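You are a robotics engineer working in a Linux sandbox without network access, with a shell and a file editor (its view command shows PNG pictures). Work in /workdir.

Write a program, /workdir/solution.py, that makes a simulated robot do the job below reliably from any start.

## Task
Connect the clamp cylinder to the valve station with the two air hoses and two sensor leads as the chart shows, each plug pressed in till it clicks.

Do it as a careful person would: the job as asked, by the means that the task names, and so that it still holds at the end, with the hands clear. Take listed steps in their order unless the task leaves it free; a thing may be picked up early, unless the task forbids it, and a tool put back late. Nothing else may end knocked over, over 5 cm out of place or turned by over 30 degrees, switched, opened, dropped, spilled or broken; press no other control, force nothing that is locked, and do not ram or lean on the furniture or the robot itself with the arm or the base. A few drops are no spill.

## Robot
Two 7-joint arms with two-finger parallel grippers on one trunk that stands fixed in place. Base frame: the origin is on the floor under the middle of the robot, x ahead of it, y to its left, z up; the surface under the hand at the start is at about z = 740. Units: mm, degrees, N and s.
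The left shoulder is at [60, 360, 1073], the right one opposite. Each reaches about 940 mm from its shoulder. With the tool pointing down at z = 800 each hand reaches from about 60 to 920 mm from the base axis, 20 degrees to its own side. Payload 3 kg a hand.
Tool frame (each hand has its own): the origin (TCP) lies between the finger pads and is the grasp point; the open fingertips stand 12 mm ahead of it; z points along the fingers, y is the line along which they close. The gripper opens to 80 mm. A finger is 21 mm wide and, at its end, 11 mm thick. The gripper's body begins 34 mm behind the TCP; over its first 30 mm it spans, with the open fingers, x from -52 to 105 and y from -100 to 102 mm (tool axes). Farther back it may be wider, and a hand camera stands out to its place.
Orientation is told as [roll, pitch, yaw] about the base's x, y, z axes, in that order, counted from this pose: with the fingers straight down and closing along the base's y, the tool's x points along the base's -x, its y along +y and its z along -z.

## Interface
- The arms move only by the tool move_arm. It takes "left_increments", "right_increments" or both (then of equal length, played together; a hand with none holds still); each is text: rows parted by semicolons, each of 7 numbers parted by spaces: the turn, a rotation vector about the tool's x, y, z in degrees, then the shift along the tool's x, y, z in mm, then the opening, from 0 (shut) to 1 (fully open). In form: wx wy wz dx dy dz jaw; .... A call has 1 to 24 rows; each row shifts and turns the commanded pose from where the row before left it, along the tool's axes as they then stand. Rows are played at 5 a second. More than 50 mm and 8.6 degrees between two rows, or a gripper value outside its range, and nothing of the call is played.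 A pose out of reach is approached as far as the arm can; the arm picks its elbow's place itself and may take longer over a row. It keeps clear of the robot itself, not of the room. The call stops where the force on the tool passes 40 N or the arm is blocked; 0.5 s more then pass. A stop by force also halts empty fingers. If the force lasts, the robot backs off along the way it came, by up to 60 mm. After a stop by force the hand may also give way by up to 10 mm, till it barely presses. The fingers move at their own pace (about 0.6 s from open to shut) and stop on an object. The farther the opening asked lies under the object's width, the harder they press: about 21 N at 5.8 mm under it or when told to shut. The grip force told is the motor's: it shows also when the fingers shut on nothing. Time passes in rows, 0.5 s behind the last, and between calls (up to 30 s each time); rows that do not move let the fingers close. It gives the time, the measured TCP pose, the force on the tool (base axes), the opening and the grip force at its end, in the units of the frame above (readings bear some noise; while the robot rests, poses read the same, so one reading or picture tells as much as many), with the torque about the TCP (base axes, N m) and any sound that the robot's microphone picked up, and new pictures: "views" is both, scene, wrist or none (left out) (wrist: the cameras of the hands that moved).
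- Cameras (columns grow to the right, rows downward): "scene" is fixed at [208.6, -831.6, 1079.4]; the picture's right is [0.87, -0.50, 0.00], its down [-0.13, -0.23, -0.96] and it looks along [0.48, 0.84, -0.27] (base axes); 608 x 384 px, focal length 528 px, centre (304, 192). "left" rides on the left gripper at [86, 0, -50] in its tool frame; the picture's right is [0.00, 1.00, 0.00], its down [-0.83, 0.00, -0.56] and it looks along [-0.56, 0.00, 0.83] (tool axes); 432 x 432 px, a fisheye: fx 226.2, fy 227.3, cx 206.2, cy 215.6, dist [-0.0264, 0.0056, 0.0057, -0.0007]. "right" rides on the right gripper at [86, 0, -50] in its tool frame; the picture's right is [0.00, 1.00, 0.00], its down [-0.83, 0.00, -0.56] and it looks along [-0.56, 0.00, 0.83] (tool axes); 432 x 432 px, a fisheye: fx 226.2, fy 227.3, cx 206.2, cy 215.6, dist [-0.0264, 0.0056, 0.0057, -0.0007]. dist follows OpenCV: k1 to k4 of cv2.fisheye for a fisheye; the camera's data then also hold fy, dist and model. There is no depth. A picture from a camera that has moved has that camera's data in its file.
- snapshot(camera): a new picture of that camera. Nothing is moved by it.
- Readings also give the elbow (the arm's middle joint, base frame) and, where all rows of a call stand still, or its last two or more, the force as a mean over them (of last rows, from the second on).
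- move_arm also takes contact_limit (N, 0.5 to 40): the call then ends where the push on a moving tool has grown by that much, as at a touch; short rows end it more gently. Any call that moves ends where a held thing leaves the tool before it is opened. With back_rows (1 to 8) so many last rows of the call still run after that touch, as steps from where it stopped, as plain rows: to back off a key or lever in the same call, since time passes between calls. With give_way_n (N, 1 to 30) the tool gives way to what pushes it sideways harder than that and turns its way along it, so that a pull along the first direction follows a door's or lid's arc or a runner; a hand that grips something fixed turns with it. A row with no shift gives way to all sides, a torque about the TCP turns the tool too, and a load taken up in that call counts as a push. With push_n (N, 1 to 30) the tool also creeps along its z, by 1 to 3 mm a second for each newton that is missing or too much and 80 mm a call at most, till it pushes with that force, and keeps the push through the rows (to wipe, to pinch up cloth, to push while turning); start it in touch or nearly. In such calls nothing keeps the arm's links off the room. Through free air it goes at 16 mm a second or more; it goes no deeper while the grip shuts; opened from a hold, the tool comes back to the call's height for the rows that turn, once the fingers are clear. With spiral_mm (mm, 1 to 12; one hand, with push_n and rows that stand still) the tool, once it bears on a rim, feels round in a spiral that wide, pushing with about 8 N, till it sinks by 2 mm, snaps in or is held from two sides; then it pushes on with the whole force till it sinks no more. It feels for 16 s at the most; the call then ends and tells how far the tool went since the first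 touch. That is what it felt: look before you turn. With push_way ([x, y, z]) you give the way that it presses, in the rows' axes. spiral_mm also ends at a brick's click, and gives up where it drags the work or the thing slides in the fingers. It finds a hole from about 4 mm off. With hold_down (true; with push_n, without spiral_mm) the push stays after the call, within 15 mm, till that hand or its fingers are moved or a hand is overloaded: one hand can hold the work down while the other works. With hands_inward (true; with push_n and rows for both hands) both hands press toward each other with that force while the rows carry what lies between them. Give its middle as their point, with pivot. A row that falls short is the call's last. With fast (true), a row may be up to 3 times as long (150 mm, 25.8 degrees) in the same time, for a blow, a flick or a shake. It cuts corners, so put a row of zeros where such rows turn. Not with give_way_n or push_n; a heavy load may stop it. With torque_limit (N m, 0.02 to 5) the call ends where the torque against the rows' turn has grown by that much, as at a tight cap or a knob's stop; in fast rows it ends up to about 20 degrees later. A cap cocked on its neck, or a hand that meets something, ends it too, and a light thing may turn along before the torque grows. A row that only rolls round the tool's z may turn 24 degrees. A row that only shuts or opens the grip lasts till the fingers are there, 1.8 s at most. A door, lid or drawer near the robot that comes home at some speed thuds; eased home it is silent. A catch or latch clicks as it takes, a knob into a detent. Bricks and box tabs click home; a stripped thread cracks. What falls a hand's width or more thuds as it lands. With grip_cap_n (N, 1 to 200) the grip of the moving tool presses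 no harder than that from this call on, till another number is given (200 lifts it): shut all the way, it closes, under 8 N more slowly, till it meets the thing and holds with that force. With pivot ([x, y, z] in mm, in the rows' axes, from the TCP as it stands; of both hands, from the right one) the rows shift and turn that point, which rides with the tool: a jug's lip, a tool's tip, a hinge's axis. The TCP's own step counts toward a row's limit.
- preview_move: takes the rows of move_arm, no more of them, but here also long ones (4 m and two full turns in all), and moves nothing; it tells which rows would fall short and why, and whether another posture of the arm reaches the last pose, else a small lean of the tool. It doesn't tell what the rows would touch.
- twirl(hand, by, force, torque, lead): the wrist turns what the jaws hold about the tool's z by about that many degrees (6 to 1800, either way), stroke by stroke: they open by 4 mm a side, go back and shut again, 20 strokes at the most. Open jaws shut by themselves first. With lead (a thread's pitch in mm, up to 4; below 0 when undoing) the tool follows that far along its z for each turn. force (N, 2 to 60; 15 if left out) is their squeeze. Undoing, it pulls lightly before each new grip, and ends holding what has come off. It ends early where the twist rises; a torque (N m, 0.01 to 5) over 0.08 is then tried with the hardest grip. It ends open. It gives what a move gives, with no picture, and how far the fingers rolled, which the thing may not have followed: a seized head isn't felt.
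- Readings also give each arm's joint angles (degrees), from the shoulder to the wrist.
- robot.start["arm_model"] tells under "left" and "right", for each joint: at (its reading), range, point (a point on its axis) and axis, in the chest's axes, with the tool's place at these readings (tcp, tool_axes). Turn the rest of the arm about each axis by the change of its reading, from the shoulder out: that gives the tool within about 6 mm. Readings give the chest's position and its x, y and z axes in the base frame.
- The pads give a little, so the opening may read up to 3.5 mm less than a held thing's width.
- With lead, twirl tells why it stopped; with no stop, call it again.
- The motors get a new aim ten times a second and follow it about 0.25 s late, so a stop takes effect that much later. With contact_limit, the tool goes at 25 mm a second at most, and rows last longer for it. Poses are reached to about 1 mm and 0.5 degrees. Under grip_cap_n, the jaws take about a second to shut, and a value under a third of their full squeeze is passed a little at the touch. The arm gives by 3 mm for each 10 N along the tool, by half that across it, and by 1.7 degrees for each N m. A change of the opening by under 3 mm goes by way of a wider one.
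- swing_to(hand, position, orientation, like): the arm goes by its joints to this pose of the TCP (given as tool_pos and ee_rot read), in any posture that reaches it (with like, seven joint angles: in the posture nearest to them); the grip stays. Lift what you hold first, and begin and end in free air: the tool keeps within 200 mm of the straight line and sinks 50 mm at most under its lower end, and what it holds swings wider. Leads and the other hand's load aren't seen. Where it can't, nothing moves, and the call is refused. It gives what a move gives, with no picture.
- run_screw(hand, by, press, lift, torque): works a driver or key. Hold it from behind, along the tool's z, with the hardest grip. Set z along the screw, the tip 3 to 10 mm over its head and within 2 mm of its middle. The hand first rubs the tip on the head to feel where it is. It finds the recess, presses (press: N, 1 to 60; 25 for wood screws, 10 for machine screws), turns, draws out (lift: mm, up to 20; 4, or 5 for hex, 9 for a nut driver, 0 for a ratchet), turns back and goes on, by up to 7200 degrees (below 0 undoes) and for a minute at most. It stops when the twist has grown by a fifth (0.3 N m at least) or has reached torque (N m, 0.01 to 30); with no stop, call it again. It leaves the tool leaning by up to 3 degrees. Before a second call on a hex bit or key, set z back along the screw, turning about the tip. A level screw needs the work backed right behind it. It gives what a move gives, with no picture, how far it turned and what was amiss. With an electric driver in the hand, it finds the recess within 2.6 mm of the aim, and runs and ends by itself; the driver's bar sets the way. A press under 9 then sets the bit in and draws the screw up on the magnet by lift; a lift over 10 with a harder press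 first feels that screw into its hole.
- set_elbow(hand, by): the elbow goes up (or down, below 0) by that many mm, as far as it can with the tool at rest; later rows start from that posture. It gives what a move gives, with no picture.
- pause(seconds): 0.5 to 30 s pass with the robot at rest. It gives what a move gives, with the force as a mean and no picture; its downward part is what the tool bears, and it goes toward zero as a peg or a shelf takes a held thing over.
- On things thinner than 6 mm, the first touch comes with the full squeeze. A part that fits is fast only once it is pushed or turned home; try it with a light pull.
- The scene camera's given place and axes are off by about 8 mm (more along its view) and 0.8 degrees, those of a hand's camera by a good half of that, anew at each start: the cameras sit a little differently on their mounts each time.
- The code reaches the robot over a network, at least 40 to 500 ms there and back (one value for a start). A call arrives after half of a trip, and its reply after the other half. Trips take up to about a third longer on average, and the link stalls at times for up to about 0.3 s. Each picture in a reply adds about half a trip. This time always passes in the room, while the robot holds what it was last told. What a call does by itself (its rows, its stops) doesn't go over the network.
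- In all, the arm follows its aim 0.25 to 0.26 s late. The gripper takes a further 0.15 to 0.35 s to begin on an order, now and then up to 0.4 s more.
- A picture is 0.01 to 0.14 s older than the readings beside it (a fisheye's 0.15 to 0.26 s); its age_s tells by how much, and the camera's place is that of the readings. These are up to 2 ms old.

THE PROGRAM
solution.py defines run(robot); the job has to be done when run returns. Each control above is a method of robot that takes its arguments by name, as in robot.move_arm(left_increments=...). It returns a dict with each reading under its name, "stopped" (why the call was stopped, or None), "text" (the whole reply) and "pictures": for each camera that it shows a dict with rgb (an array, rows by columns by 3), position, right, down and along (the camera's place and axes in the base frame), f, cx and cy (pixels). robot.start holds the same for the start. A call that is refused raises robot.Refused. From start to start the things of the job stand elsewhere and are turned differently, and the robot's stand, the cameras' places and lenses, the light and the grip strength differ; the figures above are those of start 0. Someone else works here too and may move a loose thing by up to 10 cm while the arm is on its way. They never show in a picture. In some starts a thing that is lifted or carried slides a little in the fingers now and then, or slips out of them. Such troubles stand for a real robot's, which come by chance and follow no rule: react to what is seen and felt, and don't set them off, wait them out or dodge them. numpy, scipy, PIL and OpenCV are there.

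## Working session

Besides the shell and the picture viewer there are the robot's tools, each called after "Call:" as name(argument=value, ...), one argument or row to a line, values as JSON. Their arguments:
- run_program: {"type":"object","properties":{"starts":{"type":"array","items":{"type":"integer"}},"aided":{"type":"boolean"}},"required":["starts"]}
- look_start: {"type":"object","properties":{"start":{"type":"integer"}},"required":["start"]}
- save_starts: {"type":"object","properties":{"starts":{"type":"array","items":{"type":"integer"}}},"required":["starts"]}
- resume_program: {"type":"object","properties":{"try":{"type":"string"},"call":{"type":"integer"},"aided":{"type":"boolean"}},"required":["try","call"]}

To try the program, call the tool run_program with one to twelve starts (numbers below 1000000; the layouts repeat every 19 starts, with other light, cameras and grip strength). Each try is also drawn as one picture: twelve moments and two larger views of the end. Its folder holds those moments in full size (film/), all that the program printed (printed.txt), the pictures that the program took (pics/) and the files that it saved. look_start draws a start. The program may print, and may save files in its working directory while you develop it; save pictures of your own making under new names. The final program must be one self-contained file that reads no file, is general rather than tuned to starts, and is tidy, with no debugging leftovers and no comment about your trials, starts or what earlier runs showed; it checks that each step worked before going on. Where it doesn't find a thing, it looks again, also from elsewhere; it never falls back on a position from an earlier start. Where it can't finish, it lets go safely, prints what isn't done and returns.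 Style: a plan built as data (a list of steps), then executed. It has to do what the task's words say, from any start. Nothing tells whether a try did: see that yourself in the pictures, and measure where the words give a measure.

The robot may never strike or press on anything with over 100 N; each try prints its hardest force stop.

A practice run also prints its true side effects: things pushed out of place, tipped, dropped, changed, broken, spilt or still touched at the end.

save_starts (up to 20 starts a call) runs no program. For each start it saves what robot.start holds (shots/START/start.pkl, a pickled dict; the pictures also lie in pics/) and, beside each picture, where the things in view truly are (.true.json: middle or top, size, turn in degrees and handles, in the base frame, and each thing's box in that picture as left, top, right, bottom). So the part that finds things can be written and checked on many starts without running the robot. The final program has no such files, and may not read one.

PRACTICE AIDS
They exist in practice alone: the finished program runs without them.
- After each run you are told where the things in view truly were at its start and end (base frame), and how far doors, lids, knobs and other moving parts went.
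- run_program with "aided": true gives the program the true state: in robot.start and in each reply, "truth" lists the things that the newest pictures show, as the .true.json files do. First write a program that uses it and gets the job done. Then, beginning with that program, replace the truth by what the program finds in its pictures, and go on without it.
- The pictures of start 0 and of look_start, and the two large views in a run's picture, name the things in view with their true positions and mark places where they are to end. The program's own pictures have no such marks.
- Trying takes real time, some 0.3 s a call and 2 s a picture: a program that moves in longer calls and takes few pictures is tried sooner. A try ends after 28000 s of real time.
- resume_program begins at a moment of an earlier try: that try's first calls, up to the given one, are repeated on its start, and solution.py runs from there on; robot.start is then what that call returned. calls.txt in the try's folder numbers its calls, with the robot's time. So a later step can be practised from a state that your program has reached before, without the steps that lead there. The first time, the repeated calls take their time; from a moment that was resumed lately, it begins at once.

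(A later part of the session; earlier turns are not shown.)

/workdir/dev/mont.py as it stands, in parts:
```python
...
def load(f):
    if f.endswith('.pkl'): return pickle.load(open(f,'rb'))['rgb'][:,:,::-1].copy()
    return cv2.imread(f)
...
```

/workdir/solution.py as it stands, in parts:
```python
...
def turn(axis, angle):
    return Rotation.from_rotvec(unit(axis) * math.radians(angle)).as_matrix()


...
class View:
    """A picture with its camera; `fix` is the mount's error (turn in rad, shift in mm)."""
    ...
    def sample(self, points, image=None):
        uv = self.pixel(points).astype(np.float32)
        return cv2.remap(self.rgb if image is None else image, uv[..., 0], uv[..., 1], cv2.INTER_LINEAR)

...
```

Call:
run_program(
  starts=[77,78,79,80,81,82,83,84,85,86,87,88],
)

```text
start 77: the program ran to its end; ended at 654 s after 278 calls; force stops 0; side effects: none; picture: runs/025_start77/film.png
truly, at the start (base frame, mm): air hose middle [661.0, 90.0, 743.0]; hose plug middle [629.0, 350.0, 747.0], turned 3.0 degrees; hose plug middle [692.0, -170.0, 747.0], turned 8.0 degrees; air hose middle [607.0, -50.0, 745.0]; hose plug middle [667.0, 256.0, 748.0], turned -106.0 degrees; hose plug middle [561.0, -358.0, 747.0], turned -10.0 degrees; sensor lead middle [523.0, 45.0, 743.0]; sensor plug middle [559.0, 303.0, 747.0], turned -20.0 degrees; sensor plug middle [486.0, -213.0, 747.0], turned -19.0 degrees; sensor lead middle [488.0, 33.0, 743.0]; sensor plug middle [524.0, 241.0, 747.0], turned -13.0 degrees; sensor plug middle [451.0, -174.0, 747.0], turned -13.0 degrees
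truly, at the end (base frame, mm): air hose middle [781.0, 35.0, 922.0]; hose plug middle [765.0, 175.0, 801.0], turned 0.0 degrees; hose plug middle [765.0, -105.0, 801.0], turned 179.0 degrees; air hose middle [786.0, -65.0, 933.0]; hose plug middle [765.0, 125.0, 801.0], turned -1.0 degrees; hose plug middle [765.0, -255.0, 801.0], turned -178.0 degrees; sensor lead middle [779.0, -56.0, 852.0]; sensor plug middle [765.0, 75.0, 803.0], turned -1.0 degrees; sensor plug middle [765.0, -205.0, 804.0], turned 177.0 degrees; sensor lead middle [779.0, -54.0, 904.0]; sensor plug middle [765.0, 25.0, 803.0], turned 0.0 degrees; sensor plug middle [765.0, -155.0, 802.0], turned -177.0 degrees
All eight plugs have clicked in.

start 78: the program ran to its end; ended at 642 s after 297 calls; force stops 0; side effects: none; picture: runs/025_start78/film.png
truly, at the start (base frame, mm): air hose middle [547.0, -61.0, 745.0]; hose plug middle [577.0, 198.0, 747.0], turned 8.0 degrees; hose plug middle [478.0, -311.0, 747.0], turned -26.0 degrees; air hose middle [466.0, -44.0, 746.0]; hose plug middle [423.0, 259.0, 747.0], turned 1.0 degrees; hose plug middle [595.0, -320.0, 747.0], turned -142.0 degrees; sensor lead middle [558.0, -77.0, 743.0]; sensor plug middle [507.0, 174.0, 747.0], turned -177.0 degrees; sensor plug middle [617.0, -324.0, 747.0], turned 30.0 degrees; sensor lead middle [481.0, 33.0, 743.0]; sensor plug middle [491.0, 243.0, 747.0], turned -6.0 degrees; sensor plug middle [469.0, -176.0, 747.0], turned 136.0 degrees
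truly, at the end (base frame, mm): air hose middle [678.0, 34.0, 922.0]; hose plug middle [665.0, 175.0, 801.0], turned 0.0 degrees; hose plug middle [665.0, -105.0, 801.0], turned -179.0 degrees; air hose middle [682.0, -66.0, 933.0]; hose plug middle [665.0, 125.0, 801.0], turned 12.0 degrees; hose plug middle [665.0, -255.0, 801.0], turned 162.0 degrees; sensor lead middle [689.0, -53.0, 876.0]; sensor plug middle [664.0, 74.0, 803.0], turned -104.0 degrees; sensor plug middle [665.0, -205.0, 803.0], turned -66.0 degrees; sensor lead middle [676.0, -56.0, 905.0]; sensor plug middle [665.0, 25.0, 803.0], turned 1.0 degrees; sensor plug middle [665.0, -155.0, 803.0], turned 179.0 degrees; connection chart middle [850.0, -80.0, 873.0], turned -94.0 degrees
All eight plugs have clicked in.

start 79: the program ran to its end; ended at 743 s after 315 calls; force stops 0; side effects: none; picture: runs/025_start79/film.png
truly, at the start (base frame, mm): air hose middle [655.0, 41.0, 745.0]; hose plug middle [670.0, 302.0, 747.0], turned -4.0 degrees; hose plug middle [608.0, -216.0, 747.0], turned 169.0 degrees; air hose middle [627.0, -24.0, 743.0]; hose plug middle [579.0, 284.0, 747.0], turned -4.0 degrees; hose plug middle [662.0, -333.0, 747.0], turned -1.0 degrees; sensor lead middle [475.0, 58.0, 743.0]; sensor plug middle [532.0, 312.0, 747.0], turned -23.0 degrees; sensor plug middle [419.0, -196.0, 747.0], turned -23.0 degrees; sensor lead middle [504.0, 49.0, 745.0]; sensor plug middle [470.0, 256.0, 747.0], turned 8.0 degrees; sensor plug middle [500.0, -158.0, 747.0], turned 171.0 degrees; connection chart middle [899.0, -58.0, 873.0], turned -86.0 degrees
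truly, at the end (base frame, mm): air hose middle [734.0, 35.0, 921.0]; hose plug middle [715.0, 175.0, 801.0], turned 21.0 degrees; hose plug middle [715.0, -105.0, 801.0], turned 157.0 degrees; air hose middle [718.0, -65.0, 935.0]; hose plug middle [715.0, 125.0, 801.0], turned 1.0 degrees; hose plug middle [715.0, -255.0, 801.0], turned -179.0 degrees; sensor lead middle [744.0, -53.0, 875.0]; sensor plug middle [715.0, 75.0, 803.0], turned -1.0 degrees; sensor plug middle [715.0, -205.0, 803.0], turned -179.0 degrees; sensor lead middle [730.0, -52.0, 903.0]; sensor plug middle [714.0, 25.0, 803.0], turned 67.0 degrees; sensor plug middle [716.0, -155.0, 803.0], turned 113.0 degrees
All eight plugs have clicked in.

start 80: the program ran to its end; ended at 669 s after 333 calls; force stops 0; side effects: none; picture: runs/025_start80/film.png
truly, at the start (base frame, mm): air hose middle [701.0, 27.0, 743.0]; hose plug middle [709.0, 289.0, 747.0], turned -17.0 degrees; hose plug middle [692.0, -235.0, 747.0], turned -19.0 degrees; air hose middle [578.0, -52.0, 743.0]; hose plug middle [567.0, 259.0, 747.0], turned 3.0 degrees; hose plug middle [589.0, -364.0, 747.0], turned -1.0 degrees; sensor lead middle [626.0, -167.0, 743.0]; sensor plug middle [659.0, 91.0, 747.0], turned -19.0 degrees; sensor plug middle [594.0, -426.0, 747.0], turned -18.0 degrees; sensor lead middle [537.0, -20.0, 743.0]; sensor plug middle [558.0, 189.0, 747.0], turned 0.0 degrees; sensor plug middle [516.0, -229.0, 747.0], turned -1.0 degrees
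truly, at the end (base frame, mm): air hose middle [784.0, -16.0, 921.0]; hose plug middle [765.0, 125.0, 801.0], turned 24.0 degrees; hose plug middle [765.0, -155.0, 801.0], turned 156.0 degrees; air hose middle [772.0, -115.0, 935.0]; hose plug middle [765.0, 75.0, 801.0], turned 1.0 degrees; hose plug middle [766.0, -305.0, 801.0], turned -180.0 degrees; sensor lead middle [790.0, -104.0, 866.0]; sensor plug middle [765.0, 25.0, 803.0], turned 23.0 degrees; sensor plug middle [764.0, -255.0, 803.0], turned 172.0 degrees; sensor lead middle [781.0, -103.0, 903.0]; sensor plug middle [765.0, -25.0, 803.0], turned 0.0 degrees; sensor plug middle [765.0, -205.0, 803.0], turned -180.0 degrees
connect line 4: stopped in row 11 (right hand): the held thing left the tool
All eight plugs have clicked in.

start 81: the program ran to its end; ended at 911 s after 381 calls; force stops 0; side effects: none; picture: runs/025_start81/film.png
truly, at the start (base frame, mm): air hose middle [573.0, 31.0, 743.0]; hose plug middle [569.0, 291.0, 747.0], turned -12.0 degrees; hose plug middle [582.0, -229.0, 747.0], turned -14.0 degrees; air hose middle [564.0, -20.0, 745.0]; hose plug middle [604.0, 289.0, 747.0], turned 172.0 degrees; hose plug middle [536.0, -331.0, 747.0], turned -4.0 degrees; sensor lead middle [604.0, -101.0, 743.0]; sensor plug middle [619.0, 159.0, 747.0], turned -14.0 degrees; sensor plug middle [589.0, -361.0, 747.0], turned -14.0 degrees; sensor lead middle [545.0, 22.0, 743.0]; sensor plug middle [549.0, 232.0, 747.0], turned -2.0 degrees; sensor plug middle [536.0, -188.0, 747.0], turned 178.0 degrees
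truly, at the end (base frame, mm): air hose middle [778.0, -15.0, 922.0]; hose plug middle [765.0, 125.0, 801.0], turned -17.0 degrees; hose plug middle [765.0, -155.0, 801.0], turned -166.0 degrees; air hose middle [783.0, -115.0, 934.0]; hose plug middle [765.0, 75.0, 801.0], turned -22.0 degrees; hose plug middle [765.0, -305.0, 801.0], turned -160.0 degrees; sensor lead middle [785.0, -104.0, 859.0]; sensor plug middle [765.0, 25.0, 803.0], turned 2.0 degrees; sensor plug middle [765.0, -255.0, 802.0], turned 180.0 degrees; sensor lead middle [777.0, -104.0, 904.0]; sensor plug middle [765.0, -25.0, 803.0], turned 22.0 degrees; sensor plug middle [765.0, -205.0, 803.0], turned 156.0 degrees
connect line 2: stopped in row 6 (right hand): the force on the tool changed by as much as was asked
All eight plugs have clicked in.

start 82: the program ran to its end; ended at 677 s after 280 calls; force stops 0; side effects: none; picture: runs/025_start82/film.png
truly, at the start (base frame, mm): air hose middle [617.0, -99.0, 747.0]; hose plug middle [537.0, 151.0, 747.0], turned 16.0 degrees; hose plug middle [699.0, -348.0, 747.0], turned -159.0 degrees; air hose middle [648.0, -127.0, 743.0]; hose plug middle [640.0, 185.0, 747.0], turned -2.0 degrees; hose plug middle [653.0, -439.0, 747.0], turned -3.0 degrees; sensor lead middle [560.0, -11.0, 744.0]; sensor plug middle [598.0, 247.0, 747.0], turned -7.0 degrees; sensor plug middle [513.0, -267.0, 747.0], turned 178.0 degrees; sensor lead middle [528.0, -156.0, 743.0]; sensor plug middle [517.0, 53.0, 747.0], turned 179.0 degrees; sensor plug middle [565.0, -363.0, 747.0], turned 9.0 degrees
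truly, at the end (base frame, mm): air hose middle [771.0, -65.0, 921.0]; hose plug middle [765.0, 75.0, 801.0], turned 92.0 degrees; hose plug middle [765.0, -205.0, 801.0], turned 93.0 degrees; air hose middle [769.0, -166.0, 936.0]; hose plug middle [765.0, 25.0, 802.0], turned -2.0 degrees; hose plug middle [765.0, -355.0, 801.0], turned -179.0 degrees; sensor lead middle [773.0, -159.0, 922.0]; sensor plug middle [765.0, -25.0, 803.0], turned 22.0 degrees; sensor plug middle [765.0, -305.0, 802.0], turned 156.0 degrees; sensor lead middle [770.0, -167.0, 908.0]; sensor plug middle [765.0, -75.0, 803.0], turned -22.0 degrees; sensor plug middle [765.0, -256.0, 803.0], turned -158.0 degrees
All eight plugs have clicked in.

start 83: the program ran to its end; ended at 651 s after 299 calls; force stops 0; side effects: none; picture: runs/025_start83/film.png
truly, at the start (base frame, mm): air hose middle [679.0, 41.0, 744.0]; hose plug middle [626.0, 296.0, 747.0], turned 6.0 degrees; hose plug middle [770.0, -203.0, 753.0], turned -156.0 degrees; air hose middle [704.0, 38.0, 746.0]; hose plug middle [673.0, 347.0, 747.0], turned 6.0 degrees; hose plug middle [693.0, -272.0, 747.0], turned 172.0 degrees; sensor lead middle [567.0, 76.0, 743.0]; sensor plug middle [588.0, 336.0, 747.0], turned -16.0 degrees; sensor plug middle [546.0, -183.0, 747.0], turned -16.0 degrees; sensor lead middle [625.0, 38.0, 743.0]; sensor plug middle [617.0, 248.0, 747.0], turned 0.0 degrees; sensor plug middle [634.0, -172.0, 747.0], turned 0.0 degrees
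truly, at the end (base frame, mm): air hose middle [826.0, 85.0, 922.0]; hose plug middle [815.0, 225.0, 801.0], turned 179.0 degrees; hose plug middle [815.0, -55.0, 801.0], turned 0.0 degrees; air hose middle [834.0, -15.0, 934.0]; hose plug middle [816.0, 175.0, 801.0], turned 0.0 degrees; hose plug middle [815.0, -205.0, 801.0], turned -180.0 degrees; sensor lead middle [829.0, -6.0, 848.0]; sensor plug middle [815.0, 125.0, 803.0], turned 0.0 degrees; sensor plug middle [815.0, -155.0, 803.0], turned 180.0 degrees; sensor lead middle [827.0, -4.0, 905.0]; sensor plug middle [815.0, 75.0, 803.0], turned 0.0 degrees; sensor plug middle [815.0, -105.0, 803.0], turned -179.0 degrees
All eight plugs have clicked in.

start 84: the program ran to its end; ended at 1040 s after 449 calls; force stops 0; side effects: none; picture: runs/025_start84/film.png
truly, at the start (base frame, mm): air hose middle [585.0, 75.0, 745.0]; hose plug middle [585.0, 337.0, 747.0], turned 179.0 degrees; hose plug middle [578.0, -186.0, 747.0], turned -9.0 degrees; air hose middle [577.0, 94.0, 743.0]; hose plug middle [648.0, 398.0, 747.0], turned -18.0 degrees; hose plug middle [520.0, -212.0, 747.0], turned -180.0 degrees; sensor lead middle [507.0, 135.0, 743.0]; sensor plug middle [515.0, 396.0, 747.0], turned -13.0 degrees; sensor plug middle [498.0, -125.0, 747.0], turned -13.0 degrees; sensor lead middle [438.0, 0.0, 743.0]; sensor plug middle [480.0, 207.0, 747.0], turned -14.0 degrees; sensor plug middle [396.0, -206.0, 747.0], turned -14.0 degrees; connection chart middle [872.0, 23.0, 873.0], turned -84.0 degrees
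truly, at the end (base frame, mm): air hose middle [682.0, 85.0, 921.0]; hose plug middle [665.0, 225.0, 801.0], turned 0.0 degrees; hose plug middle [665.0, -55.0, 801.0], turned 179.0 degrees; air hose middle [669.0, -14.0, 935.0]; hose plug middle [665.0, 175.0, 801.0], turned 0.0 degrees; hose plug middle [665.0, -205.0, 801.0], turned -178.0 degrees; sensor lead middle [692.0, -1.0, 875.0]; sensor plug middle [665.0, 125.0, 803.0], turned 24.0 degrees; sensor plug middle [665.0, -155.0, 803.0], turned -157.0 degrees; sensor lead middle [679.0, -2.0, 904.0]; sensor plug middle [665.0, 76.0, 804.0], turned -3.0 degrees; sensor plug middle [665.0, -105.0, 803.0], turned -178.0 degrees
connect line 1: the right hand did not get hold
connect line 4: stopped in row 9 (left hand): the held thing left the tool
All eight plugs have clicked in.

start 85: the program ran to its end; ended at 562 s after 278 calls; force stops 0; side effects: none; picture: runs/025_start85/film.png
truly, at the start (base frame, mm): air hose middle [689.0, -163.0, 743.0]; hose plug middle [705.0, 99.0, 747.0], turned -18.0 degrees; hose plug middle [674.0, -424.0, 747.0], turned -21.0 degrees; air hose middle [665.0, -79.0, 743.0]; hose plug middle [707.0, 230.0, 747.0], turned -16.0 degrees; hose plug middle [623.0, -388.0, 747.0], turned -18.0 degrees; sensor lead middle [539.0, -164.0, 743.0]; sensor plug middle [572.0, 94.0, 747.0], turned -19.0 degrees; sensor plug middle [506.0, -423.0, 747.0], turned -18.0 degrees; sensor lead middle [507.0, -112.0, 743.0]; sensor plug middle [507.0, 98.0, 747.0], turned -3.0 degrees; sensor plug middle [507.0, -323.0, 747.0], turned -2.0 degrees
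truly, at the end (base frame, mm): air hose middle [773.0, -115.0, 923.0]; hose plug middle [765.0, 25.0, 801.0], turned 0.0 degrees; hose plug middle [765.0, -255.0, 801.0], turned -179.0 degrees; air hose middle [777.0, -215.0, 935.0]; hose plug middle [765.0, -25.0, 802.0], turned -1.0 degrees; hose plug middle [765.0, -405.0, 801.0], turned -177.0 degrees; sensor lead middle [774.0, -208.0, 922.0]; sensor plug middle [765.0, -75.0, 803.0], turned -1.0 degrees; sensor plug middle [765.0, -355.0, 803.0], turned 179.0 degrees; sensor lead middle [770.0, -215.0, 908.0]; sensor plug middle [765.0, -125.0, 803.0], turned 3.0 degrees; sensor plug middle [765.0, -305.0, 803.0], turned -178.0 degrees
All eight plugs have clicked in.

start 86: the program ran to its end; ended at 713 s after 335 calls; force stops 1, the hardest at 40 N; side effects: none; picture: runs/025_start86/film.png
truly, at the start (base frame, mm): air hose middle [568.0, 17.0, 743.0]; hose plug middle [500.0, 268.0, 747.0], turned 3.0 degrees; hose plug middle [638.0, -235.0, 747.0], turned -49.0 degrees; air hose middle [545.0, 26.0, 745.0]; hose plug middle [607.0, 327.0, 747.0], turned -176.0 degrees; hose plug middle [499.0, -277.0, 747.0], turned -171.0 degrees; sensor lead middle [495.0, 77.0, 743.0]; sensor plug middle [437.0, 330.0, 747.0], turned 2.0 degrees; sensor plug middle [554.0, -177.0, 747.0], turned -14.0 degrees; sensor lead middle [422.0, 77.0, 743.0]; sensor plug middle [395.0, 286.0, 747.0], turned 5.0 degrees; sensor plug middle [449.0, -132.0, 747.0], turned 5.0 degrees; connection chart middle [927.0, -14.0, 873.0], turned -93.0 degrees
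truly, at the end (base frame, mm): air hose middle [717.0, 35.0, 923.0]; hose plug middle [715.0, 175.0, 801.0], turned -1.0 degrees; hose plug middle [715.0, -105.0, 802.0], turned -179.0 degrees; air hose middle [720.0, -65.0, 935.0]; hose plug middle [715.0, 125.0, 801.0], turned -1.0 degrees; hose plug middle [715.0, -255.0, 801.0], turned -176.0 degrees; sensor lead middle [704.0, -65.0, 825.0]; sensor plug middle [716.0, 75.0, 803.0], turned 2.0 degrees; sensor plug middle [716.0, -206.0, 804.0], turned -178.0 degrees; sensor lead middle [712.0, -66.0, 909.0]; sensor plug middle [715.0, 25.0, 803.0], turned -132.0 degrees; sensor plug middle [715.0, -155.0, 803.0], turned -33.0 degrees
connect line 3: stopped in row 9 (left hand): the held thing left the tool
All eight plugs have clicked in.

start 87: the program ran to its end; ended at 566 s after 281 calls; force stops 0; side effects: none; picture: runs/025_start87/film.png
truly, at the start (base frame, mm): air hose middle [698.0, -173.0, 744.0]; hose plug middle [684.0, 89.0, 747.0], turned -175.0 degrees; hose plug middle [710.0, -434.0, 747.0], turned 5.0 degrees; air hose middle [551.0, -75.0, 744.0]; hose plug middle [582.0, 235.0, 747.0], turned 0.0 degrees; hose plug middle [517.0, -385.0, 747.0], turned 180.0 degrees; sensor lead middle [551.0, -81.0, 744.0]; sensor plug middle [502.0, 175.0, 747.0], turned 13.0 degrees; sensor plug middle [601.0, -337.0, 747.0], turned 13.0 degrees; sensor lead middle [534.0, -31.0, 743.0]; sensor plug middle [569.0, 176.0, 747.0], turned -3.0 degrees; sensor plug middle [505.0, -236.0, 747.0], turned -171.0 degrees
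truly, at the end (base frame, mm): air hose middle [775.0, -65.0, 924.0]; hose plug middle [765.0, 75.0, 801.0], turned -69.0 degrees; hose plug middle [765.0, -205.0, 801.0], turned -112.0 degrees; air hose middle [769.0, -165.0, 935.0]; hose plug middle [765.0, 25.0, 801.0], turned 0.0 degrees; hose plug middle [765.0, -355.0, 801.0], turned -176.0 degrees; sensor lead middle [776.0, -158.0, 922.0]; sensor plug middle [765.0, -25.0, 803.0], turned 22.0 degrees; sensor plug middle [765.0, -305.0, 802.0], turned 155.0 degrees; sensor lead middle [770.0, -165.0, 908.0]; sensor plug middle [765.0, -75.0, 803.0], turned 2.0 degrees; sensor plug middle [765.0, -255.0, 803.0], turned -179.0 degrees
All eight plugs have clicked in.

start 88: the program ran to its end; ended at 662 s after 313 calls; force stops 0; side effects: none; picture: runs/025_start88/film.png
truly, at the start (base frame, mm): air hose middle [686.0, -15.0, 743.0]; hose plug middle [696.0, 247.0, 747.0], turned -8.0 degrees; hose plug middle [671.0, -276.0, 747.0], turned -13.0 degrees; air hose middle [701.0, 106.0, 748.0]; hose plug middle [755.0, 413.0, 747.0], turned 175.0 degrees; hose plug middle [656.0, -202.0, 748.0], turned -7.0 degrees; sensor lead middle [516.0, 67.0, 743.0]; sensor plug middle [537.0, 327.0, 747.0], turned -16.0 degrees; sensor plug middle [495.0, -193.0, 747.0], turned -16.0 degrees; sensor lead middle [546.0, -19.0, 743.0]; sensor plug middle [556.0, 192.0, 747.0], turned -6.0 degrees; sensor plug middle [536.0, -229.0, 747.0], turned -5.0 degrees
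truly, at the end (base frame, mm): air hose middle [774.0, 85.0, 923.0]; hose plug middle [765.0, 225.0, 801.0], turned -3.0 degrees; hose plug middle [765.0, -55.0, 801.0], turned 180.0 degrees; air hose middle [778.0, -16.0, 935.0]; hose plug middle [765.0, 175.0, 801.0], turned -1.0 degrees; hose plug middle [765.0, -205.0, 801.0], turned 175.0 degrees; sensor lead middle [787.0, -3.0, 860.0]; sensor plug middle [765.0, 125.0, 803.0], turned 0.0 degrees; sensor plug middle [765.0, -155.0, 803.0], turned -179.0 degrees; sensor lead middle [776.0, -3.0, 905.0]; sensor plug middle [766.0, 75.0, 803.0], turned 0.0 degrees; sensor plug middle [765.0, -105.0, 803.0], turned -179.0 degrees
All eight plugs have clicked in.
```

View /workdir/runs/025_start86/film.png

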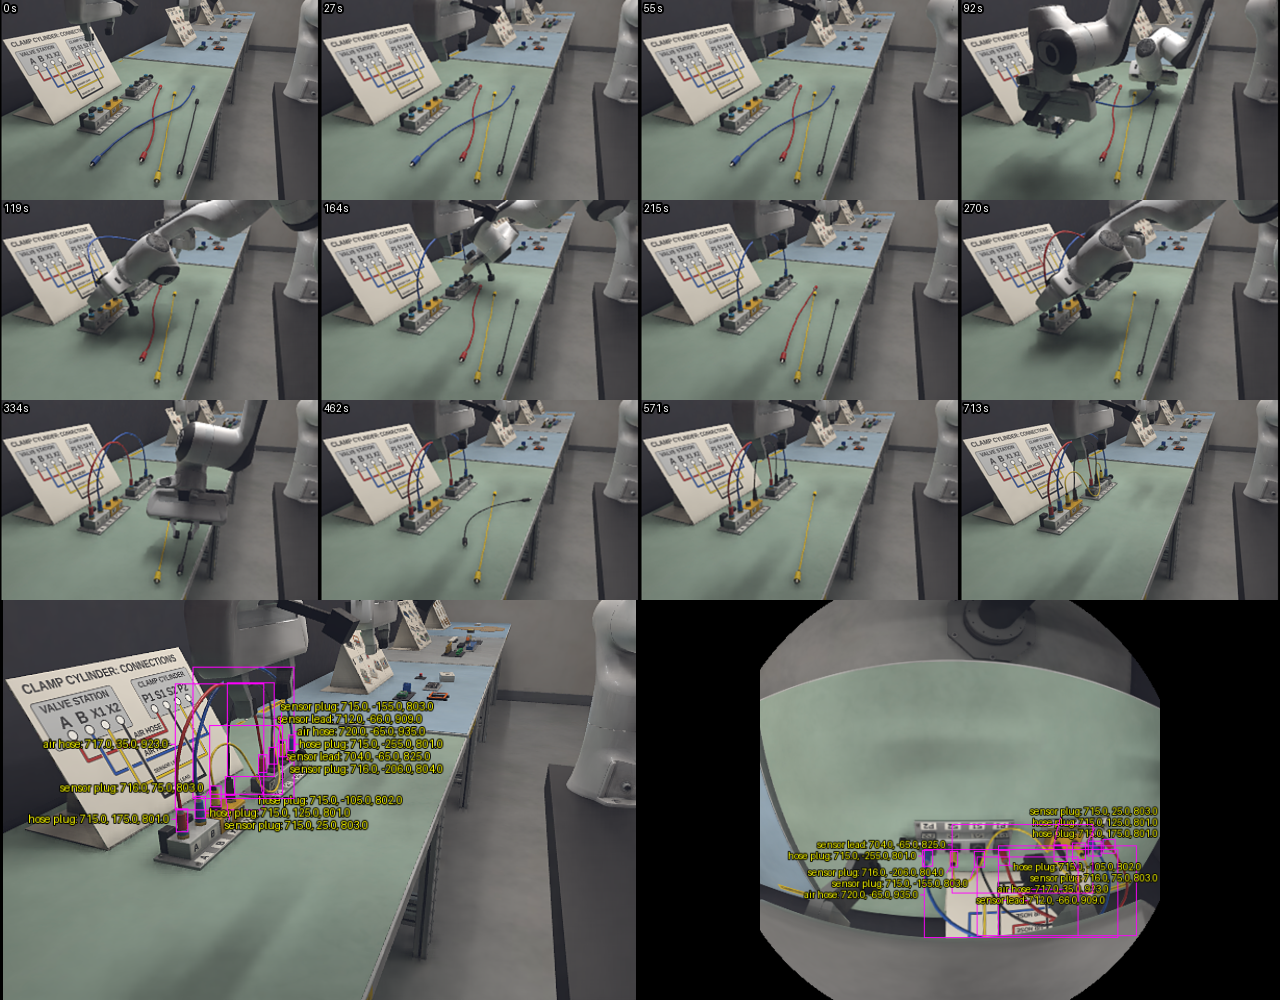

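```bash
cd /workdir; ls runs/025_start86/film; ls runs/025_start86/pics | tail -12; ls runs/025_start86/pics | wc -l; cmp solution.py runs/025_start86/solution.py && echo same
```

```text
00_0s.png
01_27s.png
02_55s.png
03_92s.png
04_119s.png
05_164s.png
06_215s.png
07_270s.png
08_334s.png
09_462s.png
10_571s.png
11_713s.png
325_left.json
325_left.png
334_right.json
334_right.png
369_left.json
369_left.png
373_right.json
373_right.png
377_left.json
377_left.png
381_right.json
381_right.png
114
same
```

```bash
cd /workdir; python3 - <<'E'
import numpy as np, cv2, json, glob, importlib.util
s=importlib.util.spec_from_file_location('s','solution.py'); m=importlib.util.module_from_spec(s); s.loader.exec_module(m)
mid={77:(765,-40),78:(665,-40),79:(715,-40),80:(765,-90),81:(765,-90),82:(765,-140),83:(815,10),84:(665,10),85:(765,-190),86:(715,-40),87:(765,-140),88:(765,10)}
def view(f):
    d=json.load(open(f[:-4]+'.json')); d=d.get('camera',d) if isinstance(d.get('camera'),dict) else d
    d['rgb']=cv2.imread(f); return m.View(d)
tiles=[]
for st,(x,y) in mid.items():
    fs=sorted(glob.glob(f'runs/025_start{st}/pics/*_left.png')+glob.glob(f'runs/025_start{st}/pics/*_right.png'))
    vs=[view(f) for f in fs]
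    lean=lambda v: np.degrees(np.arcsin(v.tool[0,2]))
    chart=next(v for v in vs if abs(lean(v)-34)<2 and v.centre[2]>1000)
    dn,ac=(k[...,None] for k in np.mgrid[-150:130:1.3,-220:220:1.3])
    a=chart.sample(np.array([x+170,y,870.])-dn*(m.turn(m.LEFT,30)@m.UP)-ac*m.LEFT)
    parts=[]
    for dy in (140,-140):
        v=[v for v in vs if abs(lean(v)-8)<1.5 and abs(v.tcp[1]-y-dy)<60 and abs(v.tcp[0]-x+165)<25][-1]
        dn,ac=(k[...,None] for k in np.mgrid[-70:95:165/a.shape[0],-105:105:0.95])
        parts.append(v.sample(np.array([x,y+dy,790.])-dn*m.UP-ac*m.LEFT)[:a.shape[0]])
    t=np.hstack([a]+parts); cv2.putText(t,str(st),(4,18),0,0.6,(0,255,255),2); tiles.append(t)
cv2.imwrite('tmp/final_check.png',np.vstack([np.hstack(tiles[i:i+2]) for i in range(0,12,2)]))
E
rm -rf __pycache__
```

```text
(no output)
```

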